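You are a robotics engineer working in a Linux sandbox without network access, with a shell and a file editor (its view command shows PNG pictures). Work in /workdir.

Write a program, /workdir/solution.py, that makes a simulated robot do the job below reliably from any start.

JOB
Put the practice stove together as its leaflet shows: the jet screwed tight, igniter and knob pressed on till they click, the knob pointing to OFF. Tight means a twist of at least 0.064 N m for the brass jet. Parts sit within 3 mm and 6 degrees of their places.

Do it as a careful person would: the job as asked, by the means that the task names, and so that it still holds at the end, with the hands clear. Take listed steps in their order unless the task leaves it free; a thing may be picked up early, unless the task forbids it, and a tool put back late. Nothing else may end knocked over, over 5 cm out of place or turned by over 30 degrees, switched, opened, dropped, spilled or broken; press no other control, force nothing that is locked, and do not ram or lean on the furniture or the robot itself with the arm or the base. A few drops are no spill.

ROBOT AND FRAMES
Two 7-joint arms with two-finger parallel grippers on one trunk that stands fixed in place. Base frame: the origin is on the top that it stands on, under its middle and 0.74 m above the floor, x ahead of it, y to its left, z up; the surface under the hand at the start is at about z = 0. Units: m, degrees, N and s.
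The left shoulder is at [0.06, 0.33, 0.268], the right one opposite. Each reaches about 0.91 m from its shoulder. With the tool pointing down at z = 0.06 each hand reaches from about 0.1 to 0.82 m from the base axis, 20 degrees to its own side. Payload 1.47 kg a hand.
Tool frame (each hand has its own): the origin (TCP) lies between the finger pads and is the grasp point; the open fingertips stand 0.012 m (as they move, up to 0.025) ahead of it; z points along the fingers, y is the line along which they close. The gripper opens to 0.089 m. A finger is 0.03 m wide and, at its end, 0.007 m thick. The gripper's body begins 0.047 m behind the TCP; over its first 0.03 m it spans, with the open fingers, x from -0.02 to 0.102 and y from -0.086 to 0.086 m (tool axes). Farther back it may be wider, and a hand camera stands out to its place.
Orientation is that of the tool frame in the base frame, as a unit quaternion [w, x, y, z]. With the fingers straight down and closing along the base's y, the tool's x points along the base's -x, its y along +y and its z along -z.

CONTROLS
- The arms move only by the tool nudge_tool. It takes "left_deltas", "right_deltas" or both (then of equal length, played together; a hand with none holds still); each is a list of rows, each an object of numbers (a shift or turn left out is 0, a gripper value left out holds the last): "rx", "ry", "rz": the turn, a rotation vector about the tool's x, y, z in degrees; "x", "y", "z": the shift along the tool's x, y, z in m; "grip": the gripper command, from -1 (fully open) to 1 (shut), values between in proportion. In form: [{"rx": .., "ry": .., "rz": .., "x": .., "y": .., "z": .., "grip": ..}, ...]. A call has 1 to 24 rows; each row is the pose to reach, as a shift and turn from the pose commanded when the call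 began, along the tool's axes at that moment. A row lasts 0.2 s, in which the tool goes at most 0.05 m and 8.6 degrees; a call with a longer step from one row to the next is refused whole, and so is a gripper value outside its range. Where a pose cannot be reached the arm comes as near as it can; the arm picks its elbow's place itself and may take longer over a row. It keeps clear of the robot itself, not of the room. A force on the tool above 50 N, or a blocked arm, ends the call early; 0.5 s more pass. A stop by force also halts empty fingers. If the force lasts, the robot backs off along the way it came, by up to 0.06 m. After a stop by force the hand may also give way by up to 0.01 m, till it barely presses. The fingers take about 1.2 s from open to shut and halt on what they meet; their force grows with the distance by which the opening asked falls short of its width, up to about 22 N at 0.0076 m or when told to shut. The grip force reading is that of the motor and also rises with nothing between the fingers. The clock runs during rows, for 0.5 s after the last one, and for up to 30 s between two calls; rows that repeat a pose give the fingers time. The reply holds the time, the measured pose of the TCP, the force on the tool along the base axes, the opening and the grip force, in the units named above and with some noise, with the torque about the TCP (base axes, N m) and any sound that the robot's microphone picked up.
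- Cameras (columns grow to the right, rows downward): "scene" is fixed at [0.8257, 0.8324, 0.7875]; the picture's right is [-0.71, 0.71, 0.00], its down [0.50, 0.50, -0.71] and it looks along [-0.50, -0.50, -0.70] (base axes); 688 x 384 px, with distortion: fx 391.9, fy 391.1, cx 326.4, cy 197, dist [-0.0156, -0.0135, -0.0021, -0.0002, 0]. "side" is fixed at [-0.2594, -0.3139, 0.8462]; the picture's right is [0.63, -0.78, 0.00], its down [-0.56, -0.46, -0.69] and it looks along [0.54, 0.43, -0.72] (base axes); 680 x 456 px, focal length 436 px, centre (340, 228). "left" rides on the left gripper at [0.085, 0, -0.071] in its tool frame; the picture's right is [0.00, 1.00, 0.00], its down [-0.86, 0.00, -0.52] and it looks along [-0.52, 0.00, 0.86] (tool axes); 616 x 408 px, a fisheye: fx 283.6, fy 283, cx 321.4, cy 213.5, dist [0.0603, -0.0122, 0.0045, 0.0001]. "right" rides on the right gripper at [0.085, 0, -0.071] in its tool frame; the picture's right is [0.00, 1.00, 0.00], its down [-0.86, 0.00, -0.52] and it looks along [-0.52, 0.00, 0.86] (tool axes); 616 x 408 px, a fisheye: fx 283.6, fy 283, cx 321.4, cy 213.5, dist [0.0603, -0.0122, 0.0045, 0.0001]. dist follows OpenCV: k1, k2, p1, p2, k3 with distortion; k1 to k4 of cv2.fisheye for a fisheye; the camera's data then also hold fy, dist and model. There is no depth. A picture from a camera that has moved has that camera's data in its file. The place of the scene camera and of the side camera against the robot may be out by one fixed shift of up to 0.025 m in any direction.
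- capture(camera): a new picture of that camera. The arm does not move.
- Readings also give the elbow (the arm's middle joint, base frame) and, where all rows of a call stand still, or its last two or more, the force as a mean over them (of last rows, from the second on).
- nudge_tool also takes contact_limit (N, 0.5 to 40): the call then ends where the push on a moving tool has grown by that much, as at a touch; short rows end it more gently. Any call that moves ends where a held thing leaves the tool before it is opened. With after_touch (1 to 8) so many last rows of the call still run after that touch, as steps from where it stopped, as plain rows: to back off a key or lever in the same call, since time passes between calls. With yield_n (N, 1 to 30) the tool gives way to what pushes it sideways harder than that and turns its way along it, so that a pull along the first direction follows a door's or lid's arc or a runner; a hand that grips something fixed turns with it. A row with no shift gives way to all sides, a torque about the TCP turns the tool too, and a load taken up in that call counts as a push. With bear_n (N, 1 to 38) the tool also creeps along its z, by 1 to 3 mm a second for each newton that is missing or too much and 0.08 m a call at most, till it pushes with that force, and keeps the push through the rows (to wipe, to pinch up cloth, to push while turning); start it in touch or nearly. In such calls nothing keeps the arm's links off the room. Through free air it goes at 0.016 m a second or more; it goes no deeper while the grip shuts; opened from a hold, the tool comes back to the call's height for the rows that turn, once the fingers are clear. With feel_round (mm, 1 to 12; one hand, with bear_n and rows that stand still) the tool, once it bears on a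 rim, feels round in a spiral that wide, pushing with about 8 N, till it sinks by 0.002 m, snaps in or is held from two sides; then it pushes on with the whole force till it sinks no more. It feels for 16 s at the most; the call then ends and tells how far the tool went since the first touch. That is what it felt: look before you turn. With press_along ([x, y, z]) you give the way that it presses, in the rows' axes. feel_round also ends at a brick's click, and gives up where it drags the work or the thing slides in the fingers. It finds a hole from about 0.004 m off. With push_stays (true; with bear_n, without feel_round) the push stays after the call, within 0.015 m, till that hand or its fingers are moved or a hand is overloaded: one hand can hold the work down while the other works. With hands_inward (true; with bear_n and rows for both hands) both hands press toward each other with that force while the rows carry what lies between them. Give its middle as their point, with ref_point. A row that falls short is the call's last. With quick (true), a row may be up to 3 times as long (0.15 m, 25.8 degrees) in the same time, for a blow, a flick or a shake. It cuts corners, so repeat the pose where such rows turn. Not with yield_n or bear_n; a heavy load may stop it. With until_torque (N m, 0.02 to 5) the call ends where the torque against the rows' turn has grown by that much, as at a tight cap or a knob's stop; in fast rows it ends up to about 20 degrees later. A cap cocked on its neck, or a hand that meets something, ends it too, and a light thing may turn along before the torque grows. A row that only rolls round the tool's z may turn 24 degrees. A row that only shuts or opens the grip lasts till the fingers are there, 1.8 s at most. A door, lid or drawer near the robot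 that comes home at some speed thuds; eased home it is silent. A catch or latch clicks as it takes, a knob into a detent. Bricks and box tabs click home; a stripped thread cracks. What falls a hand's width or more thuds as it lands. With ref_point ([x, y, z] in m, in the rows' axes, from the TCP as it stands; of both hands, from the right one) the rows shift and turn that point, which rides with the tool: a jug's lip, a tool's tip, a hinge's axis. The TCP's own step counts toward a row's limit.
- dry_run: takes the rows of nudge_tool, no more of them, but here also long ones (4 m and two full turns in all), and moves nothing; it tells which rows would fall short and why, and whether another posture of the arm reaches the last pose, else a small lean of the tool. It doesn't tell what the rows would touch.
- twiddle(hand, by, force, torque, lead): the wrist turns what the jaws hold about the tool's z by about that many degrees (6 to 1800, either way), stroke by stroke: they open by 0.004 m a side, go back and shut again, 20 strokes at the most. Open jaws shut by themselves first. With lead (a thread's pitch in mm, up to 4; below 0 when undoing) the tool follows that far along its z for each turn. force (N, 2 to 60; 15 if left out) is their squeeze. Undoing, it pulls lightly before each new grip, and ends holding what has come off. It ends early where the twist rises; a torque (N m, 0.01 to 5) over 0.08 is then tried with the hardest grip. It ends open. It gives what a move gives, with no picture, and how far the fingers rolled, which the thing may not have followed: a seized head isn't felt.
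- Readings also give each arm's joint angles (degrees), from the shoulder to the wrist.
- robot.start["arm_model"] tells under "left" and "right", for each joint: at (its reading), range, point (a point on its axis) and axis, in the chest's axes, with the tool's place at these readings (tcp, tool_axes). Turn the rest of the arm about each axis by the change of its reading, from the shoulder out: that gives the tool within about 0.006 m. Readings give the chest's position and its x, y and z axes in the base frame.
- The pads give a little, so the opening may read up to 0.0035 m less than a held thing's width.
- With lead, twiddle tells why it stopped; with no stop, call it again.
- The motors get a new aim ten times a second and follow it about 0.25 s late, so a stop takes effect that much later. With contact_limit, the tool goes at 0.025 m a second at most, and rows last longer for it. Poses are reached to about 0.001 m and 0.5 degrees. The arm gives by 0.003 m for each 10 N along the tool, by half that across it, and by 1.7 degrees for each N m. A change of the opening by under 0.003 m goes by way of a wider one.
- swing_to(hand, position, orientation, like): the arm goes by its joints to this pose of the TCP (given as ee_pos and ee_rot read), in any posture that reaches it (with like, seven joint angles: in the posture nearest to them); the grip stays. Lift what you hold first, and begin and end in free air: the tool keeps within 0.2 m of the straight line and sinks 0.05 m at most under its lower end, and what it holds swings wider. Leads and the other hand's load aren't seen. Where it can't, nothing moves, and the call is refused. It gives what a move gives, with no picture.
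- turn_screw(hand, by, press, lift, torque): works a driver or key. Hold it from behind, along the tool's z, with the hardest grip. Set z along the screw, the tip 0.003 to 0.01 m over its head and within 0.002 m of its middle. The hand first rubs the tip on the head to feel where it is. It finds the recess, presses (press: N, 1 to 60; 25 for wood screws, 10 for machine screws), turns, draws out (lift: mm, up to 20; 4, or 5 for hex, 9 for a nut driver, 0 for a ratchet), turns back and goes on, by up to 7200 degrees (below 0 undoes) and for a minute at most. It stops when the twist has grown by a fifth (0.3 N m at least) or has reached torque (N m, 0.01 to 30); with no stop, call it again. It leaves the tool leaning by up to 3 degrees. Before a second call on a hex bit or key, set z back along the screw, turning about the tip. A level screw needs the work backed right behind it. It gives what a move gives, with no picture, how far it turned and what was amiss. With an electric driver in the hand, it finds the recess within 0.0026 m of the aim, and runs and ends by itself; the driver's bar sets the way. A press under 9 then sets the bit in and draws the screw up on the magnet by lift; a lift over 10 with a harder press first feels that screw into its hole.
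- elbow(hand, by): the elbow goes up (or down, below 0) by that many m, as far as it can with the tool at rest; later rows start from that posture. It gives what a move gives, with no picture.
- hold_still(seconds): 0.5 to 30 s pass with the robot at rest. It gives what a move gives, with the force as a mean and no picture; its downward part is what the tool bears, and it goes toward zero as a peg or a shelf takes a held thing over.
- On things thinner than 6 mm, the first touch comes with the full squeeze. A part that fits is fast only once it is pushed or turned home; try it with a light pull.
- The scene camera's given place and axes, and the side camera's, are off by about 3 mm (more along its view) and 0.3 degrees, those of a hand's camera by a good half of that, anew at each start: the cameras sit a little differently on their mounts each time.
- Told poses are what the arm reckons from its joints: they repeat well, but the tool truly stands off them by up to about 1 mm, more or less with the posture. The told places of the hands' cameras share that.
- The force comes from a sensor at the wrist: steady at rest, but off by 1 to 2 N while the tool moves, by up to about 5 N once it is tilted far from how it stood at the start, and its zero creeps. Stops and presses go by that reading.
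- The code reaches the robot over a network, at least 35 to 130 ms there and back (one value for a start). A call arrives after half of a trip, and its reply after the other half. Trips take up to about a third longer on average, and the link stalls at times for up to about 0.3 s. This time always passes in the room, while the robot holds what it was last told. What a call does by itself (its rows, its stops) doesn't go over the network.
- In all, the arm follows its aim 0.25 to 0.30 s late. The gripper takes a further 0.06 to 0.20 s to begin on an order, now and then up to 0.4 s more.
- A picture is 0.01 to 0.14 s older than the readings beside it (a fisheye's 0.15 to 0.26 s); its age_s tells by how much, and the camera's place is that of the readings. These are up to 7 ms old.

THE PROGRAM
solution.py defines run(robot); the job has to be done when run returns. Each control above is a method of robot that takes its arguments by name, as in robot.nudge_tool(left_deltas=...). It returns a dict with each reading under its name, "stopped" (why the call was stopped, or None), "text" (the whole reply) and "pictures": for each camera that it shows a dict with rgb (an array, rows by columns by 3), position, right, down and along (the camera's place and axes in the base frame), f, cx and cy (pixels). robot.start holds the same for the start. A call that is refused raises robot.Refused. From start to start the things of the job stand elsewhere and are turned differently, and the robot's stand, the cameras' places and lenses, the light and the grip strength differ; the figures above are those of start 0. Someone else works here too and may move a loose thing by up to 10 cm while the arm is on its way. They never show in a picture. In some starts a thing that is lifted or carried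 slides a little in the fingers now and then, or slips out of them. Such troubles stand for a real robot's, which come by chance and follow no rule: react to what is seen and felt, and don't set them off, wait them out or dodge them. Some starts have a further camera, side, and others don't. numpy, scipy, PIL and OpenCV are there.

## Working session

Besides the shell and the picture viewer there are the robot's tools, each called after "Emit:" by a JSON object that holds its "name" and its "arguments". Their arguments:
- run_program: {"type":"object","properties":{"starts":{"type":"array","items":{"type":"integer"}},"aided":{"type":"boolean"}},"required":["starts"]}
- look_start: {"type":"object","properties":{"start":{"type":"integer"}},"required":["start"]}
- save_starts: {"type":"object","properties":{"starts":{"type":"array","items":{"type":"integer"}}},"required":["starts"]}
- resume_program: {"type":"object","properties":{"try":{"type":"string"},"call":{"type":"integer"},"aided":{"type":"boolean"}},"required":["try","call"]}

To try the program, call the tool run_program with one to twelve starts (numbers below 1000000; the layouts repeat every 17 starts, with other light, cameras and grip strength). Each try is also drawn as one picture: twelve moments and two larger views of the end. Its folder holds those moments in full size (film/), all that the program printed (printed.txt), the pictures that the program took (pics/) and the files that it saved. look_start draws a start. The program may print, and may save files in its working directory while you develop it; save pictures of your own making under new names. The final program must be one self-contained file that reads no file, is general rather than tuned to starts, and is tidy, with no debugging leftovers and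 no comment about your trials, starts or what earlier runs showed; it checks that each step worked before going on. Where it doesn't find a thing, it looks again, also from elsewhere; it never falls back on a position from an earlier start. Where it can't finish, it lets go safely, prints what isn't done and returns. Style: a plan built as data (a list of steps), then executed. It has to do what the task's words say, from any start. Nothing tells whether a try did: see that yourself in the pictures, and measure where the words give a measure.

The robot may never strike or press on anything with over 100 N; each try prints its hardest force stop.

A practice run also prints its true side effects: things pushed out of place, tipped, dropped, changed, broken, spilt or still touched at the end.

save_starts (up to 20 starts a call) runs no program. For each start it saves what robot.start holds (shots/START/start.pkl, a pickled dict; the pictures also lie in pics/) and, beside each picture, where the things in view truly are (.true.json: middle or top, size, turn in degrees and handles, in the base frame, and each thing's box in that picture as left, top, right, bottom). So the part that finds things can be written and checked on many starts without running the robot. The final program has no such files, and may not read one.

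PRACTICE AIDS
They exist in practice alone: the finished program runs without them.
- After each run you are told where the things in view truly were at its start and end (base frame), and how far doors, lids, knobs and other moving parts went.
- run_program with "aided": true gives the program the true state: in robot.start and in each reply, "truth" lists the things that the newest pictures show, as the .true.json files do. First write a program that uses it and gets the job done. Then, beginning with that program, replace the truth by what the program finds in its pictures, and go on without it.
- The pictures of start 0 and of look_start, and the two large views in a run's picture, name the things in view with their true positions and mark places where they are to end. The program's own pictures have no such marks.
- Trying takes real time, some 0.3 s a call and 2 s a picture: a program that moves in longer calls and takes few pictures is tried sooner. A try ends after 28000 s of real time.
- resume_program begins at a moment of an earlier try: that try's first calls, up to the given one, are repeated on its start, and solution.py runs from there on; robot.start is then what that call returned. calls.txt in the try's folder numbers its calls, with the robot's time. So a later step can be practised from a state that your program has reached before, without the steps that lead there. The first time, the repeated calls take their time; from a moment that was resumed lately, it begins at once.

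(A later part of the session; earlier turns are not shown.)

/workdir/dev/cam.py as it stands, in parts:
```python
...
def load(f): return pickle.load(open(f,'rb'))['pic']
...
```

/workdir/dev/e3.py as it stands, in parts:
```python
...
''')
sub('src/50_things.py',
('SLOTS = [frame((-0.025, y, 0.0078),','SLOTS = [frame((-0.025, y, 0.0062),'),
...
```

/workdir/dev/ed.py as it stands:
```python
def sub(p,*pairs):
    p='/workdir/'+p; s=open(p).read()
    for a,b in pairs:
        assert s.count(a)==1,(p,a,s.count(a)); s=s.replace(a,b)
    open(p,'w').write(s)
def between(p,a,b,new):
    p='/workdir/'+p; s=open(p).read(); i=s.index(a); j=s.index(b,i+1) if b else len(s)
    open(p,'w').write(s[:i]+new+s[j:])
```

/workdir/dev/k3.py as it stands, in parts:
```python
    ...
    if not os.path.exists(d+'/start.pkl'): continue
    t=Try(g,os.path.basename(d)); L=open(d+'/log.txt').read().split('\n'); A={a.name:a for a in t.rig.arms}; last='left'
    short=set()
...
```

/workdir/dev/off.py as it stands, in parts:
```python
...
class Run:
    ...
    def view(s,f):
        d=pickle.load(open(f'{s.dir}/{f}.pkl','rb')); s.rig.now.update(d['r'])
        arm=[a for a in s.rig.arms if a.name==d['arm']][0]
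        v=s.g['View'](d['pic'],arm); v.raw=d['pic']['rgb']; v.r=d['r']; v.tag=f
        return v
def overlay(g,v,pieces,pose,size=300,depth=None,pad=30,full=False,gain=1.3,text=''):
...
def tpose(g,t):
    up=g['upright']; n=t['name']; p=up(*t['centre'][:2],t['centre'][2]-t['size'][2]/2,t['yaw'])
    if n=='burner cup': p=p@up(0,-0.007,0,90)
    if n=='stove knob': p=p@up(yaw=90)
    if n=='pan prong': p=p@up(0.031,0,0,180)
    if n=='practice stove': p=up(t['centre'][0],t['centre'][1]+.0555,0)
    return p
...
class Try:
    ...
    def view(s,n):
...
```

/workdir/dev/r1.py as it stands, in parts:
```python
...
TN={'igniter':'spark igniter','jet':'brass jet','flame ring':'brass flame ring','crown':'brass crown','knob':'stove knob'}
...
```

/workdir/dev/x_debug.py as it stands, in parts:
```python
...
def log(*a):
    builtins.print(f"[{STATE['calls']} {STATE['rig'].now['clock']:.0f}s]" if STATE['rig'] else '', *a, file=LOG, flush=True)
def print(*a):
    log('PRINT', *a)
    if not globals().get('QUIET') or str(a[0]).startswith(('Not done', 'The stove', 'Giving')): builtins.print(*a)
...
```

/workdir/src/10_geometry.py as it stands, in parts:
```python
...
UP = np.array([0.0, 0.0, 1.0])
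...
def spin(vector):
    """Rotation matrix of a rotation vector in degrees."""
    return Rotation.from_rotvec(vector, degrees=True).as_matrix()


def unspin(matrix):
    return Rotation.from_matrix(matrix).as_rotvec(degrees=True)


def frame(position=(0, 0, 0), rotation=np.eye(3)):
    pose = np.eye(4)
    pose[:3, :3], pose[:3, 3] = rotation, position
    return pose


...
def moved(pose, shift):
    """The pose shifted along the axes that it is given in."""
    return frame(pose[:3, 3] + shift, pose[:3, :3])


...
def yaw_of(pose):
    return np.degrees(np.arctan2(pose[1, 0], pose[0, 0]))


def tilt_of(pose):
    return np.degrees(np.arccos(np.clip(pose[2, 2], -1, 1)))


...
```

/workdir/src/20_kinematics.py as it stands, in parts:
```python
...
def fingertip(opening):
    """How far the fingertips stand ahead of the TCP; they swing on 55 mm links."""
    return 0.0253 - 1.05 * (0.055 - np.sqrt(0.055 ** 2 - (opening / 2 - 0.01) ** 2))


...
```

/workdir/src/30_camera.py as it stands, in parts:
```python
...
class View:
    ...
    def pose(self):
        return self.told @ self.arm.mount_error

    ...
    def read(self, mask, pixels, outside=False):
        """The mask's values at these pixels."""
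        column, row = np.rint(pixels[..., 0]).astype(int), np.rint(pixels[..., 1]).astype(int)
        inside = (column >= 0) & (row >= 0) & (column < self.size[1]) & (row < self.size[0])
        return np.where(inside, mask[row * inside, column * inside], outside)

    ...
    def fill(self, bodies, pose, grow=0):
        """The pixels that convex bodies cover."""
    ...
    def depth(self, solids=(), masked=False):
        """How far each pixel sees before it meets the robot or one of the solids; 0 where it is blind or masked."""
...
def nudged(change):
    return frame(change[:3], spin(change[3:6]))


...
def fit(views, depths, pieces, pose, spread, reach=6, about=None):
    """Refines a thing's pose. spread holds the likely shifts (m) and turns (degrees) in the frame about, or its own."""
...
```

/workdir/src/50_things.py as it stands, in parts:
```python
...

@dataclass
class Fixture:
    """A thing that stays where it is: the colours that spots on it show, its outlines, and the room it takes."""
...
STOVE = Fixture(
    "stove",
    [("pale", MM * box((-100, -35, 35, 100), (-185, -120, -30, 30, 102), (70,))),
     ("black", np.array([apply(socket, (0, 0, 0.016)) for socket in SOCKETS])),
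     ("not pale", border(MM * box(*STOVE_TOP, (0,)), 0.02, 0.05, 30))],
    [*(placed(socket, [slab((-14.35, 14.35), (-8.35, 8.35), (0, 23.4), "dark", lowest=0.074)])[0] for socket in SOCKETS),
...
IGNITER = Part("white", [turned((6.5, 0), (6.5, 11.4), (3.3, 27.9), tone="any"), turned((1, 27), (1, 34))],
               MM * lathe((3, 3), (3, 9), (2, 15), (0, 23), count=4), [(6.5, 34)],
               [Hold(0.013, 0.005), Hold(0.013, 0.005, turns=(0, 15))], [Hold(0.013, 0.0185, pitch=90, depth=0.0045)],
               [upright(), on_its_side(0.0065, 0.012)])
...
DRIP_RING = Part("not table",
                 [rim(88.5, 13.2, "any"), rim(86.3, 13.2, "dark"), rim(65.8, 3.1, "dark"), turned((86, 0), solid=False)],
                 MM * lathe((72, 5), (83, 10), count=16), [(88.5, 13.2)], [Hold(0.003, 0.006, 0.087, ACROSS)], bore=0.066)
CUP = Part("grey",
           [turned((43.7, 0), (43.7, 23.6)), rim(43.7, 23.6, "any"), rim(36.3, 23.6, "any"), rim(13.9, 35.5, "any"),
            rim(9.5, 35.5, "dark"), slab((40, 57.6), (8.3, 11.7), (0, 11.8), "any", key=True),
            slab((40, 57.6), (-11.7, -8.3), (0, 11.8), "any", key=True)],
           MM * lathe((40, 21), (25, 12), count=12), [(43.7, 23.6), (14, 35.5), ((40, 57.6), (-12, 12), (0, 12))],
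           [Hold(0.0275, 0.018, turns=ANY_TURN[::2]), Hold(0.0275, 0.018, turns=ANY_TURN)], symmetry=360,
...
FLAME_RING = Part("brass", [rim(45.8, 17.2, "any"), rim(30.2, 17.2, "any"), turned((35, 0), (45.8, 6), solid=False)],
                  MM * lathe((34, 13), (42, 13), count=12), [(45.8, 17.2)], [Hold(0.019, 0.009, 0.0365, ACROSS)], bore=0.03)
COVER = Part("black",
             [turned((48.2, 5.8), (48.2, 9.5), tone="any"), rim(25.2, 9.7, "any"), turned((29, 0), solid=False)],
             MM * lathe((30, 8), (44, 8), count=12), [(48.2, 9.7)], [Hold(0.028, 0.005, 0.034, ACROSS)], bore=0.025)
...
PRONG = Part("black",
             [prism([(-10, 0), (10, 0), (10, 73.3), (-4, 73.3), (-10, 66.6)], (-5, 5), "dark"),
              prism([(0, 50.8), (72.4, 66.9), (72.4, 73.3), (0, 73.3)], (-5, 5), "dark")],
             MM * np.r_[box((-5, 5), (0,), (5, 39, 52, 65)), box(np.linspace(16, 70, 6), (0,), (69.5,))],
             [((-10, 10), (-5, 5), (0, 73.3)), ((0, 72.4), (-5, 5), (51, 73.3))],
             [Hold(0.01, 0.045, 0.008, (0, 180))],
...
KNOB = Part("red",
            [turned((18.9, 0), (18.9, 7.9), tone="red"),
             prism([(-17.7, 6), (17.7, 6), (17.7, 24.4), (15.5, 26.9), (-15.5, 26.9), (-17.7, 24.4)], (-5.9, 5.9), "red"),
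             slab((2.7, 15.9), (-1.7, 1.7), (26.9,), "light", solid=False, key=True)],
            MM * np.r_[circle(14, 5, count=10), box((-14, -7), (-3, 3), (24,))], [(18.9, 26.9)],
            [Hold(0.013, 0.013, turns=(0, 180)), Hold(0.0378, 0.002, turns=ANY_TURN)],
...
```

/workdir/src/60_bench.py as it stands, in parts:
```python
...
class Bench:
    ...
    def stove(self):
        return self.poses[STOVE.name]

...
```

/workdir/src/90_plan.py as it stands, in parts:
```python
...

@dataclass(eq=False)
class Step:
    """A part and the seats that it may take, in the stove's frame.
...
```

View /workdir/v/a.png

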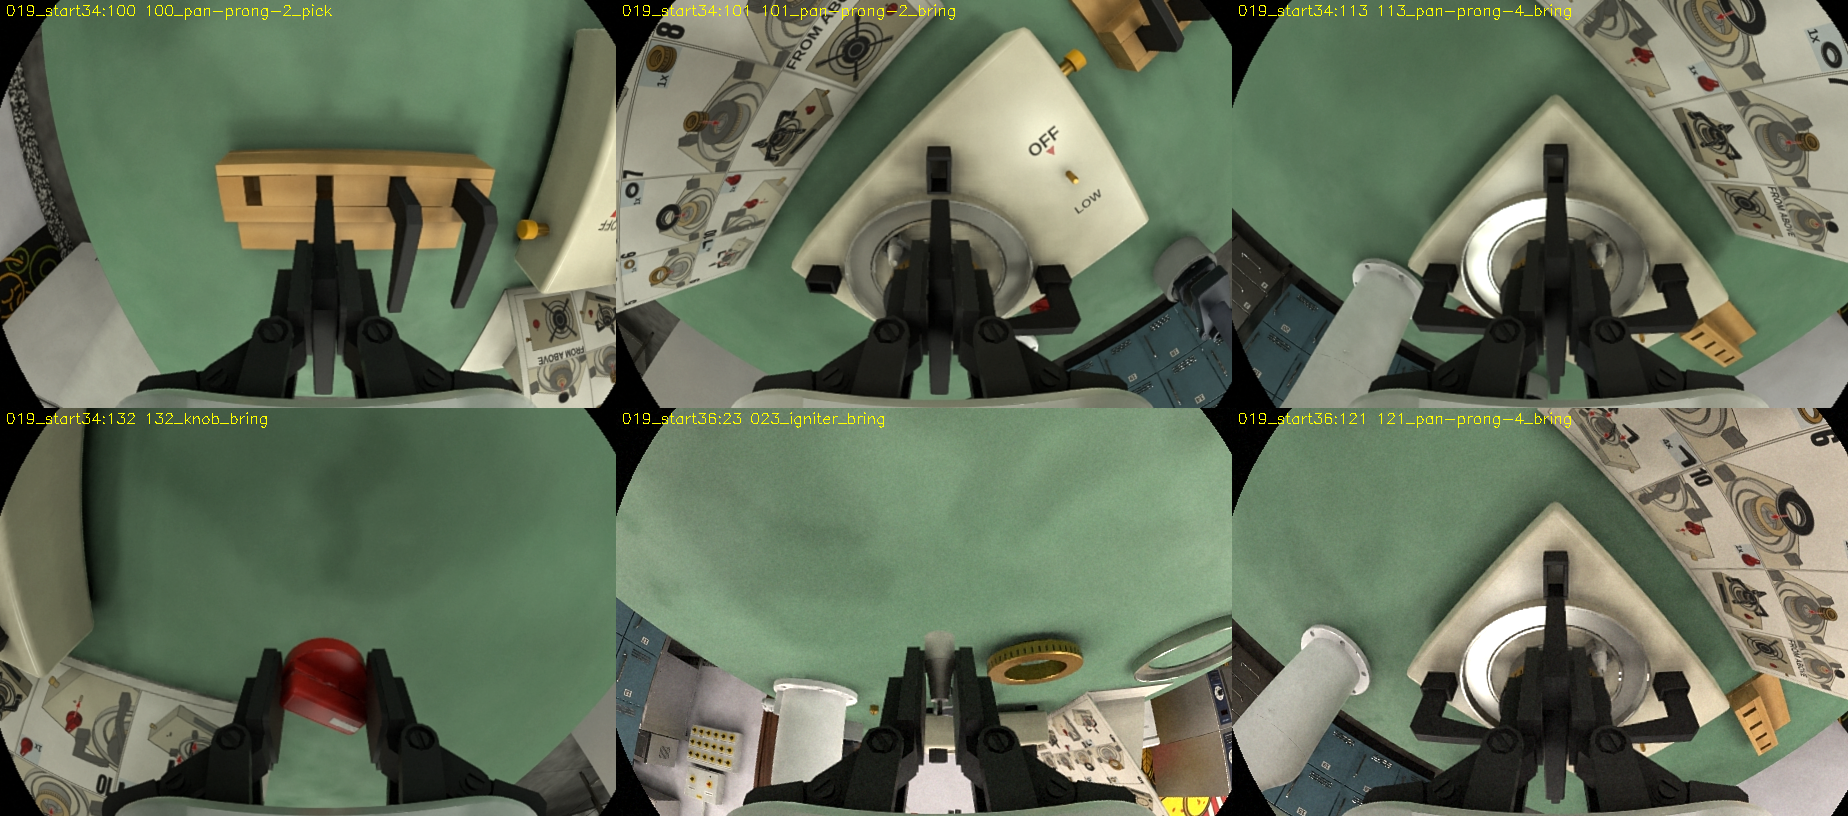

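```bash
cd /workdir/dev; cat > m2.py <<'E'
# in-hand estimate: dump multi-start results for true and falsified priors
from r1 import *
rng=np.random.default_rng(0); out=[]
for run in sys.argv[2:]:
    t=Try(g,run); L=open(t.dir+'/log.txt').read()
    import re
    for m in re.finditer(r'grip (\d+)_([^_]*)_(\w+) .*?open (\S+) ',L):
        st=t.steps[m[2].replace('-',' ')]; part=st.part
        if part in (DRIP_RING,FLAME_RING,COVER): continue
        v=t.view(int(m[1])); n=TN.get(st.name,st.name.rstrip(' 1234')); c=[x for x in v.r['truth'] if x['name']==n]
        if not c: continue
        x=min(c,key=lambda x:norm(np.array(x['centre'])-v.tool[:3,3]))
        if x['tilt']>1 or norm(np.array(x['centre'])-v.tool[:3,3])>.06: continue
        P=tpose(g,x)
        if part is PRONG: P=moved(P,(0,0,.0003))
        pads=v.tool@frame((0,0,fingertip(float(m[4])/1000)-.005))
        socks=v.fill([p.points for p in STOVE.pieces[:4]],t.bench.stove,3)
        for case in ('null','small','big'):
            s,a={'null':(0,0),'small':(rng.uniform(.003,.006),rng.uniform(-4,4)),'big':(rng.uniform(.008,.016),rng.uniform(-8,8))}[case]
            if case=='big' and part not in (PRONG,CUP,KNOB,IGNITER): continue
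            prior=pads@nudged(rng.normal(size=6)*(.0006,.0002,.0006,.1,.7,.1))@frame(rotation=spin((0,a,0)))@inv(pads)@moved(P,s*UP)
            for mask in (0,1) if part is PRONG and m[3]=='bring' else (0,):
                D=[v.depth(masked=socks if mask else False)]; R=[]
                for slide,turn in itertools.product((0,.005,.01,.015,.02),(0,-8,8)):
                    f=fit([v],D,part.pieces,moved(pads@frame(rotation=spin((0,turn,0)))@inv(pads)@prior,-slide*UP),(.0012,.0005,.002,.6,2.5,3 if part is CUP else .3),6,pads)
                    ch=inv(pads)@f.pose@inv(prior)@pads; e=inv(pads)@f.pose@inv(P)@pads
                    R.append((f.support,f.count,ch[0,3]*1000,ch[2,3]*1000,unspin(ch[:3,:3])[1],norm((f.pose-P)[:2,3])*1000,(f.pose-P)[2,3]*1000,unspin(e[:3,:3])[1]))
                out.append((run,m[1],st.name.rstrip(' 1234'),m[3],case,mask,np.array(R)))
pickle.dump(out,open(sys.argv[1],'wb'))
E
export OMP_NUM_THREADS=1; time (python3 m2.py /tmp/m2a.pkl 019_start34 019_start35 019_start36 019_start37 &  python3 m2.py /tmp/m2b.pkl 019_start38 019_start43 019_start44 019_start45; wait)
cat > m3.py <<'E'
import pickle,numpy as np
O=pickle.load(open('/tmp/m2a.pkl','rb'))+pickle.load(open('/tmp/m2b.pkl','rb'))
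sl=np.repeat([0,5,10,15,20],3); null=np.arange(15)==0
rules={'null':lambda R:null*1.,
'now':lambda R:R[:,0]+.06*null-sl/1000,
'b.2':lambda R:R[:,0]+.2*null-sl/1000,
'chg':lambda R:R[:,0]-np.abs(R[:,4])/40-np.abs(R[:,3])/150-np.abs(R[:,2])/30,
'chg2':lambda R:R[:,0]-np.abs(R[:,4])/25-np.abs(R[:,3])/100-np.abs(R[:,2])/20-np.maximum(0,-R[:,3]-1)/20,
'cnt':lambda R:R[:,0]*R[:,1]/(R[:,1]+15)-np.abs(R[:,4])/60-np.abs(R[:,3])/200-np.abs(R[:,2])/30-np.maximum(0,-R[:,3]-1)/20,
'sum':lambda R:(R[:,0]-.3)*R[:,1]/max(R[:,1].mean(),1)-np.abs(R[:,4])/60-np.abs(R[:,3])/200-np.abs(R[:,2])/30-np.maximum(0,-R[:,3]-1)/20}
keys=sorted({(o[2],o[3] if o[2]=='pan prong' else '',o[5],o[4]) for o in O})
for k in keys:
    S=[o[6] for o in O if (o[2],o[3] if o[2]=='pan prong' else '',o[5],o[4])==k]; s=''
    for n,f in rules.items():
        E=np.array([R[np.argmax(f(R))][5:] for R in S]); bad=(E[:,0]>3)|(np.abs(E[:,1])>4)|(np.abs(E[:,2])>5)
        s+=f' {n}:{bad.sum():2d}'
    print('%-38s'%str(k),'%2d'%len(S),s)
E
python3 m3.py
```

```text
Traceback (most recent call last):
  File "/workdir/dev/m2.py", line 9, in <module>
    if part in (DRIP_RING,FLAME_RING,COVER): continue
       ^^^^^^^^^^^^^^^^^^^^^^^^^^^^^^^^^^^^
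  File "<string>", line 20, in __eq__
  File "<string>", line 15, in __eq__
ValueError: operands could not be broadcast together with shapes (48,3) (96,3) 
Traceback (most recent call last):
  File "/workdir/dev/m2.py", line 9, in <module>
    if part in (DRIP_RING,FLAME_RING,COVER): continue
       ^^^^^^^^^^^^^^^^^^^^^^^^^^^^^^^^^^^^
  File "<string>", line 20, in __eq__
  File "<string>", line 15, in __eq__
ValueError: operands could not be broadcast together with shapes (48,3) (96,3) 

real	0m24.778s
user	0m31.259s
sys	0m0.430s
Traceback (most recent call last):
  File "/workdir/dev/m3.py", line 2, in <module>
    O=pickle.load(open('/tmp/m2a.pkl','rb'))+pickle.load(open('/tmp/m2b.pkl','rb'))
                  ~~~~^^^^^^^^^^^^^^^^^^^^^
FileNotFoundError: [Errno 2] No such file or directory: '/tmp/m2a.pkl'
```

```bash
cd /workdir/dev; python3 - <<'E'
from ed import *
sub('src/50_things.py',("@dataclass\nclass Part:","@dataclass(eq=False)\nclass Part:"))
E
export OMP_NUM_THREADS=1; time (python3 m2.py /tmp/m2a.pkl 019_start34 019_start35 019_start36 019_start37 &  python3 m2.py /tmp/m2b.pkl 019_start38 019_start43 019_start44 019_start45; wait); python3 m3.py
```

```text
('burner cup', '', 0, 'big')           24  null:24 now: 0 b.2: 0 chg: 2 chg2: 2 cnt: 0 sum: 0
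('burner cup', '', 0, 'null')          24  null: 0 now: 0 b.2: 0 chg: 0 chg2: 0 cnt: 0 sum: 0
('burner cup', '', 0, 'small')         24  null: 5 now: 0 b.2: 2 chg: 0 chg2: 1 cnt: 0 sum: 0
('crown', '', 0, 'null')               16  null: 0 now: 0 b.2: 0 chg: 0 chg2: 0 cnt: 0 sum: 0
('crown', '', 0, 'small')              16  null: 5 now: 0 b.2: 0 chg: 0 chg2: 0 cnt: 0 sum: 0
('crown cap', '', 0, 'null')           18  null: 0 now: 0 b.2: 0 chg: 0 chg2: 0 cnt: 0 sum: 0
('crown cap', '', 0, 'small')          18  null: 4 now: 0 b.2: 0 chg: 0 chg2: 0 cnt: 0 sum: 0
('igniter', '', 0, 'big')              20  null:20 now: 5 b.2: 5 chg: 5 chg2: 4 cnt: 4 sum: 5
('igniter', '', 0, 'null')             20  null: 0 now: 1 b.2: 0 chg: 0 chg2: 0 cnt: 0 sum: 0
('igniter', '', 0, 'small')            20  null: 8 now: 3 b.2: 3 chg: 1 chg2: 1 cnt: 1 sum: 1
('jet', '', 0, 'null')                 26  null: 0 now: 0 b.2: 0 chg: 0 chg2: 0 cnt: 0 sum: 0
('jet', '', 0, 'small')                26  null:11 now: 1 b.2: 2 chg: 1 chg2: 1 cnt: 1 sum: 1
('knob', '', 0, 'big')                 24  null:23 now: 0 b.2: 0 chg: 5 chg2: 5 cnt: 3 sum: 3
('knob', '', 0, 'null')                24  null: 0 now: 0 b.2: 0 chg: 0 chg2: 0 cnt: 0 sum: 0
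('knob', '', 0, 'small')               24  null: 3 now: 0 b.2: 0 chg: 0 chg2: 1 cnt: 0 sum: 0
('pan prong', 'bring', 0, 'big')       35  null:35 now:12 b.2:21 chg:11 chg2:14 cnt:10 sum: 9
('pan prong', 'bring', 0, 'null')      35  null: 2 now: 5 b.2: 2 chg: 4 chg2: 3 cnt: 4 sum: 5
('pan prong', 'bring', 0, 'small')     35  null:19 now: 8 b.2:15 chg: 9 chg2:10 cnt: 7 sum: 9
('pan prong', 'bring', 1, 'big')       35  null:35 now:12 b.2:22 chg:13 chg2:14 cnt:11 sum: 7
('pan prong', 'bring', 1, 'null')      35  null: 0 now: 4 b.2: 0 chg: 2 chg2: 2 cnt: 2 sum: 1
('pan prong', 'bring', 1, 'small')     35  null:20 now:10 b.2:15 chg: 8 chg2:10 cnt: 8 sum: 7
('pan prong', 'pick', 0, 'big')         5  null: 5 now: 1 b.2: 3 chg: 1 chg2: 1 cnt: 1 sum: 1
('pan prong', 'pick', 0, 'null')        5  null: 0 now: 0 b.2: 0 chg: 0 chg2: 0 cnt: 0 sum: 0
('pan prong', 'pick', 0, 'small')       5  null: 3 now: 2 b.2: 2 chg: 1 chg2: 1 cnt: 1 sum: 2
real	2m3.158s
user	3m28.675s
sys	0m2.008s
```

```bash
cd /workdir/dev; cat > r6.py <<'E'
from r1 import *
run=sys.argv[1]; t=Try(g,run); st=t.steps[sys.argv[2]]; ims=[]
for n in map(int,sys.argv[3:]):
    v=t.view(n); x=[x for x in v.r['truth'] if x['name']==TN.get(st.name,st.name)][0]; P=tpose(g,x)
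    print(n,'true',P[:3,3]*1000,x['tilt'],yaw_of(P),'tool',v.tool[:3,3]*1000,'%.1f'%yaw_of(v.tool),'stove',t.bench.stove[:2,3]*1000)
    f=fit([v],[v.depth()],st.part.pieces,P,(.001,.001,.001,2,2,3)); print('   fit',f.pose[:3,3]*1000,'%.1f %.1f'%(tilt_of(f.pose),yaw_of(f.pose)),f.support,f.key_support)
    ims.append(overlay(g,v,st.part.pieces,f.pose,size=560,pad=120))
cv2.imwrite('/workdir/v/a.png',np.hstack(ims))
E
python3 r6.py 019_start34 "burner cup" 51 52 65
```

```text
51 true [357.  459.3  60. ] 0 -115.00000000000003 tool [357.6 458.9 102.9] 94.1 stove [320.2 229.2]
   fit [357.3 459.4  60.1] 0.3 -114.9 0.8743589743589744 0.5
52 true [320.1 229.  138. ] 0 7.999999999999989 tool [320.  229.1 182. ] -150.0 stove [320.2 229.2]
   fit [320. 228. 138.] 0.5 6.6 0.6989528795811518 0.25
65 true [320. 228. 139.] 0 0.0 tool [319.8 229.2 182.4] -90.0 stove [319.7 229.3]
   fit [319.9 226.9 139.7] 0.3 0.7 0.7904328018223234 0.86
```

View /workdir/v/a.png

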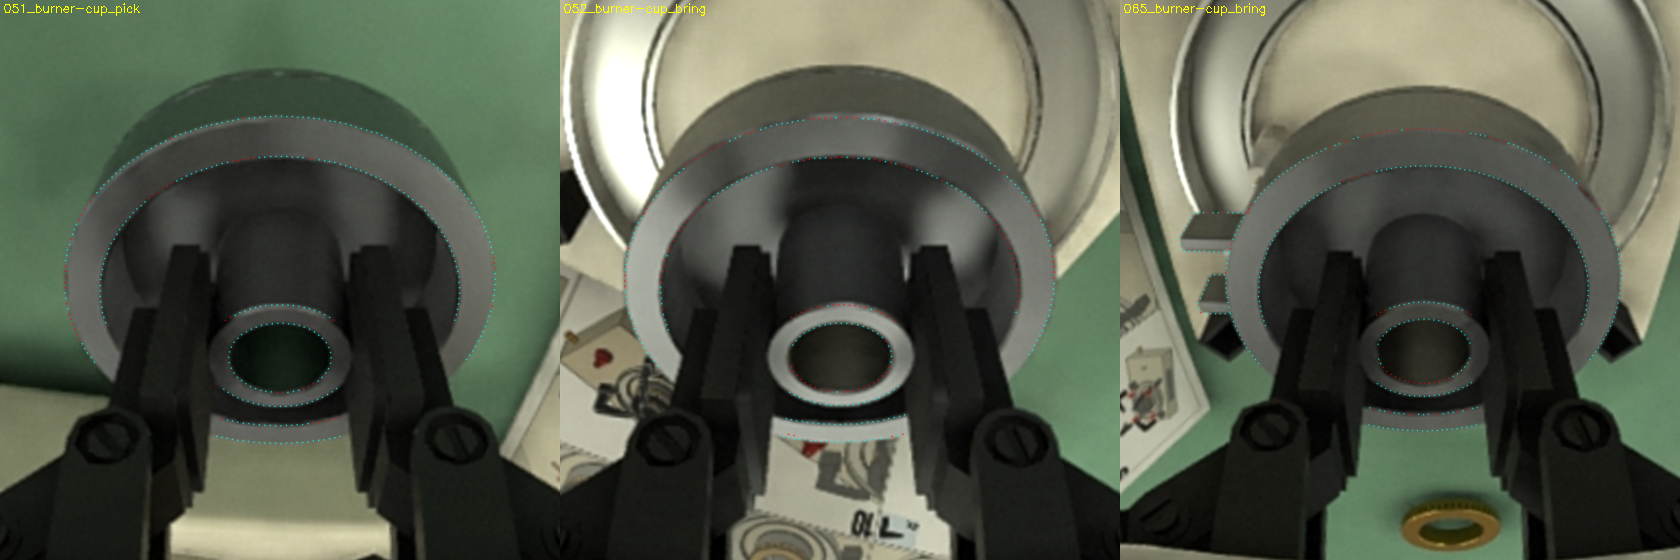

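```bash
cd /workdir; ls; wc -l src/*.py; cat dev/build.sh; cat dev/ed.py; cat src/00_head.py src/10_geometry.py src/20_kinematics.py
```

```text
dev
pics
runs
shots
solution.py
src
start0
v
   11 src/00_head.py
   75 src/10_geometry.py
  151 src/20_kinematics.py
  271 src/30_camera.py
   80 src/35_search.py
  322 src/40_motion.py
  238 src/50_things.py
  326 src/60_bench.py
  345 src/70_work.py
   55 src/90_plan.py
 1874 total
#!/bin/bash
# usage: build.sh extra files...
cd /workdir; cat src/[0-9]*.py "$@" > solution.py; python3 -c "import ast;ast.parse(open('/workdir/solution.py').read())"
def sub(p,*pairs):
    p='/workdir/'+p; s=open(p).read()
    for a,b in pairs:
        assert s.count(a)==1,(p,a,s.count(a)); s=s.replace(a,b)
    open(p,'w').write(s)
def between(p,a,b,new):
    p='/workdir/'+p; s=open(p).read(); i=s.index(a); j=s.index(b,i+1) if b else len(s)
    open(p,'w').write(s[:i]+new+s[j:])
import itertools
from dataclasses import dataclass, field, replace

import cv2
import numpy as np
from numpy.linalg import inv, norm
from scipy import ndimage
from scipy.sparse.csgraph import dijkstra
from scipy.spatial import ConvexHull
from scipy.spatial.transform import Rotation

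# ---------------------------------------------------------------- geometry

UP = np.array([0.0, 0.0, 1.0])
TOOL_DOWN = np.diag([-1.0, 1.0, -1.0])


def spin(vector):
    """Rotation matrix of a rotation vector in degrees."""
    return Rotation.from_rotvec(vector, degrees=True).as_matrix()


def unspin(matrix):
    return Rotation.from_matrix(matrix).as_rotvec(degrees=True)


def frame(position=(0, 0, 0), rotation=np.eye(3)):
    pose = np.eye(4)
    pose[:3, :3], pose[:3, 3] = rotation, position
    return pose


def upright(x=0.0, y=0.0, z=0.0, yaw=0.0):
    return frame((x, y, z), spin((0, 0, yaw)))


def tool_pose(position, yaw, pitch=0.0, roll=0.0):
    """Fingers down; at yaw 0 the camera sits toward -x, and a pitch of 31 makes it look straight down."""
    return frame(position, spin((0, 0, yaw)) @ TOOL_DOWN @ spin((0, pitch, 0)) @ spin((roll, 0, 0)))


def moved(pose, shift):
    """The pose shifted along the axes that it is given in."""
    return frame(pose[:3, 3] + shift, pose[:3, :3])


def drawn_back(tool, rise=0.0):
    """A leaning tool drawn back along its fingers, then raised."""
    return moved(tool, rise * UP - 0.025 * norm(tool[:2, 2]) * tool[:3, 2])


def apply(pose, points):
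    return np.asarray(points, float) @ pose[:3, :3].T + pose[:3, 3]


def yaw_of(pose):
    return np.degrees(np.arctan2(pose[1, 0], pose[0, 0]))


def tilt_of(pose):
    return np.degrees(np.arccos(np.clip(pose[2, 2], -1, 1)))


def wrap(angle):
    return (angle + 180.0) % 360.0 - 180.0


def apart(a, b):
    """Level distance between two poses."""
    return norm(a[:2, 3] - b[:2, 3])


def circle(radius, z, x=0.0, y=0.0, count=36):
    angle = np.linspace(0, 2 * np.pi, count, endpoint=False)
    return np.c_[x + radius * np.cos(angle), y + radius * np.sin(angle), np.full(count, z)]


def lathe(*profile, x=0.0, y=0.0, count=36):
    """Corners of a round body with these (radius, height) pairs."""
    return np.vstack([circle(radius, z, x, y, count) for radius, z in profile])


def box(xs, ys, zs):
    return np.array(list(itertools.product(xs, ys, zs)), float)


# ---------------------------------------------------------------- the arms' shape and reach

FULL_OPENING = 0.089
FINGER_HALF_WIDTH = 0.015

# Balls round the right arm as it stands straight up: link, x, y, z from the shoulder, radius. The left mirrors it.
ARM_BALLS = np.array([
    (0, 0, 0, -0.27, 0.064), (0, -0.06, 0, -0.24, 0.035), (0, 0, 0, -0.22, 0.05), (0, 0, 0, -0.19, 0.05),
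    (0, 0, 0, -0.16, 0.05), (0, 0, 0, -0.13, 0.05), (1, 0, 0, -0.1, 0.05), (1, 0, 0, -0.07, 0.05),
    (1, 0, 0, -0.035, 0.052), (1, 0, 0, 0, 0.054), (2, 0, 0.06, 0, 0.058), (2, 0, 0.065, 0.06, 0.052),
    (2, 0, 0.055, 0.11, 0.055), (2, 0, 0, 0.12, 0.05), (2, 0, 0, 0.175, 0.05), (3, 0.015, -0.01, 0.235, 0.056),
    (3, 0.0525, 0.005, 0.293, 0.056), (4, 0.0525, -0.055, 0.293, 0.055), (4, 0.01, -0.055, 0.345, 0.055),
    (4, -0.025, -0.02, 0.39, 0.056), (4, -0.025, 0, 0.44, 0.046), (5, -0.025, -0.005, 0.49, 0.045),
    (5, -0.025, -0.05, 0.535, 0.04), (5, -0.025, -0.06, 0.585, 0.038), (5, -0.025, -0.05, 0.635, 0.042),
    (6, -0.03, 0, 0.635, 0.046), (6, -0.07, 0, 0.64, 0.046), (6, -0.101, 0, 0.625, 0.044),
    (6, -0.101, 0, 0.67, 0.044)])
# Balls round the gripper's body and its camera: x, y, z in the tool frame, radius.
HAND_BALLS = np.array([
    (0, 0, -0.175, 0.045), (0, -0.012, -0.135, 0.042), (0, 0.012, -0.135, 0.042), (0, -0.02, -0.1, 0.037),
    (0, 0.02, -0.1, 0.037), (-0.04, 0, -0.1, 0.027), (0.055, 0, -0.113, 0.012), (0.093, 0, -0.084, 0.024),
    *((x, y, -0.062, 0.017) for x in (-0.013, 0.013) for y in (-0.038, -0.013, 0.013, 0.038))])


def fingertip(opening):
    """How far the fingertips stand ahead of the TCP; they swing on 55 mm links."""
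    return 0.0253 - 1.05 * (0.055 - np.sqrt(0.055 ** 2 - (opening / 2 - 0.01) ** 2))


def hand_balls(opening):
    tip, side = fingertip(opening), opening / 2
    knuckle = np.array([np.interp(opening, (0, 0.045, 0.089), values)
                        for values in ((0.044, 0.064, 0.078), (-0.042, -0.049, -0.067))])
    root = np.array([side + 0.009, tip - 0.05])
    finger = [(x, side + 0.004, tip - 0.009, 0.005) for x in (-0.011, 0, 0.011)]
    finger += [(x, side + 0.006, tip - back, 0.008) for x in (-0.008, 0.008) for back in (0.02, 0.034)]
    finger += [(0, *(root + share * (knuckle - root)), 0.012) for share in (0, 0.5, 1)]
    return np.vstack([HAND_BALLS, finger, np.array(finger) * (1, -1, 1, 1)])


@dataclass
class Solid:
    """A box, or an upright cylinder, that the arms keep clear of."""
    pose: np.ndarray
    half: tuple
    round: bool = False

    @staticmethod
    def block(pose, xs, ys, zs):
        low, high = np.array([xs, ys, zs]).T
        return Solid(pose @ frame((low + high) / 2), (high - low) / 2)

    @staticmethod
    def drum(pose, radius, height):
        return Solid(pose @ upright(z=height / 2), (radius, radius, height / 2), True)

    def distance(self, points):
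        local = np.abs((points - self.pose[:3, 3]) @ self.pose[:3, :3])
        if self.round:
            local = np.stack([np.hypot(local[..., 0], local[..., 1]), local[..., 2]], -1)
        gap = local - self.half[-local.shape[-1]:]
        return norm(np.maximum(gap, 0), axis=-1) + np.minimum(gap.max(-1), 0)


TRUNK = [Solid.drum(upright(), 0.054, 0.09), Solid.block(upright(), (-0.12, 0.045), (-0.035, 0.035), (0.05, 0.16)),
         Solid.drum(upright(-0.085), 0.06, 0.9)]


class Chain:
    """Kinematics of one arm, for many postures at once. Angles are the joints' readings."""

    def __init__(self, start, name):
        model = start["arm_model"][name]
        chest = frame(start["chest position"], np.array(start["chest axes"]).T)
        self.limits = np.array(model["range"], float)
        self.points = apply(chest, model["point"])
        self.axes = np.array(model["axis"]) @ chest[:3, :3].T
        self.axes /= norm(self.axes, axis=1, keepdims=True)
        self.tcp = chest @ frame(model["tcp"], Rotation.from_matrix(np.array(model["tool_axes"]).T).as_matrix())
        straight = self.links(-np.array([model["at"]]))[0]
        self.points = np.array([apply(link, point) for link, point in zip(straight, self.points)])
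        self.axes = np.array([link[:3, :3] @ axis for link, axis in zip(straight, self.axes)])
        self.tcp = straight[-1] @ self.tcp
        self.shoulder = self.points[0]
        self.sense = np.sign(self.axes[0, 2])

    def links(self, postures):
        """How each of the eight links has moved from the straight posture."""
        links = np.tile(np.eye(4), (len(postures), 8, 1, 1))
        for joint, (point, axis) in enumerate(zip(self.points, self.axes)):
            angle = np.radians(postures[:, joint])[:, None, None]
            cross = np.cross(np.eye(3), axis)
            step = links[:, joint + 1]
            step[:, :3, :3] += np.sin(angle) * cross + (1 - np.cos(angle)) * (cross @ cross)
            step[:, :3, 3] = point - step[:, :3, :3] @ point
            links[:, joint + 1] = links[:, joint] @ step
        return links

    def pose(self, posture):
        return self.links(np.array([posture]))[0, -1] @ self.tcp

    def points_at(self, postures):
        """Where the TCP is in each of the postures."""
        return (self.links(postures)[:, -1] @ self.tcp)[:, :3, 3]

    def solve(self, poses, seeds, rounds=30):
        """Postures near the seeds, with the third joint kept, and which of them reach their poses."""
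        postures, free = np.array(seeds, float), [0, 1, 3, 4, 5, 6]
        for _ in range(rounds):
            links = self.links(postures)
            tool = links[:, -1] @ self.tcp
            turn = Rotation.from_matrix(poses[:, :3, :3] @ tool[:, :3, :3].transpose(0, 2, 1)).as_rotvec()
            error = np.c_[poses[:, :3, 3] - tool[:, :3, 3], 0.25 * turn]
            links = links[:, free]
            axes = np.einsum("njab,jb->nja", links[..., :3, :3], self.axes[free])
            points = np.einsum("njab,jb->nja", links[..., :3, :3], self.points[free]) + links[..., :3, 3]
            slope = np.concatenate([np.cross(axes, tool[:, None, :3, 3] - points), 0.25 * axes], axis=2)
            step = np.linalg.solve(slope @ slope.transpose(0, 2, 1) + 2e-4 * np.eye(6), slope @ error[..., None])
            step = np.degrees(step[..., 0])
            postures[:, free] += step * np.minimum(1, 25 / (np.abs(step).max(1, keepdims=True) + 1e-9))
        postures[:, ::2] = wrap(postures[:, ::2])
        return postures, (norm(error, axis=1) < 2e-4) & (self.play(postures) > 4) & (postures[:, 3] > 25)

    def play(self, postures):
        """Degrees to the nearest joint limit."""
        return np.minimum(postures - self.limits[:, 0], self.limits[:, 1] - postures).min(-1)

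    def postures_for(self, poses, twists=(0, -25, 25, -55, 55), wrists=(0, 165, -165)):
        """Postures that reach the poses, and the index of the pose for each."""
        index, seeds = [], []
        for number, pose in enumerate(poses):
            offset = pose[:3, 3] - 0.25 * pose[:3, 2] - self.shoulder
            bearing = np.degrees(np.arctan2(offset[1], offset[0]))
            lean, bend = (np.interp(norm(offset[:2]), (0.15, 0.4, 0.7), ends) for ends in ((-45, -10, 50), (165, 135, 55)))
            for twist, wrist in itertools.product(twists, wrists):
                roll = self.sense * (bearing - yaw_of(pose)) + wrist
                seeds.append((self.sense * bearing - twist, lean, twist, bend, wrist,
                              (180 - lean - bend) * np.cos(np.radians(wrist)), roll))
                index.append(number)
        postures, good = self.solve(np.array(poses)[index], seeds)
        return postures[good], np.array(index)[good]

    def balls(self, postures, tool_balls):
        """Centres (posture, ball, 3) and radii of the balls round the arm, then of those that ride with the tool."""
        link = np.r_[ARM_BALLS[:, 0].astype(int), np.full(len(tool_balls), 7)]
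        centres = np.vstack([ARM_BALLS[:, 1:4] * (1, self.sense, 1) + self.shoulder,
                             apply(self.tcp, tool_balls[:, :3])])
        links = self.links(postures)[:, link]
        return (np.einsum("nkab,kb->nka", links[..., :3, :3], centres) + links[..., :3, 3],
                np.r_[ARM_BALLS[:, 4], tool_balls[:, 3]])
```

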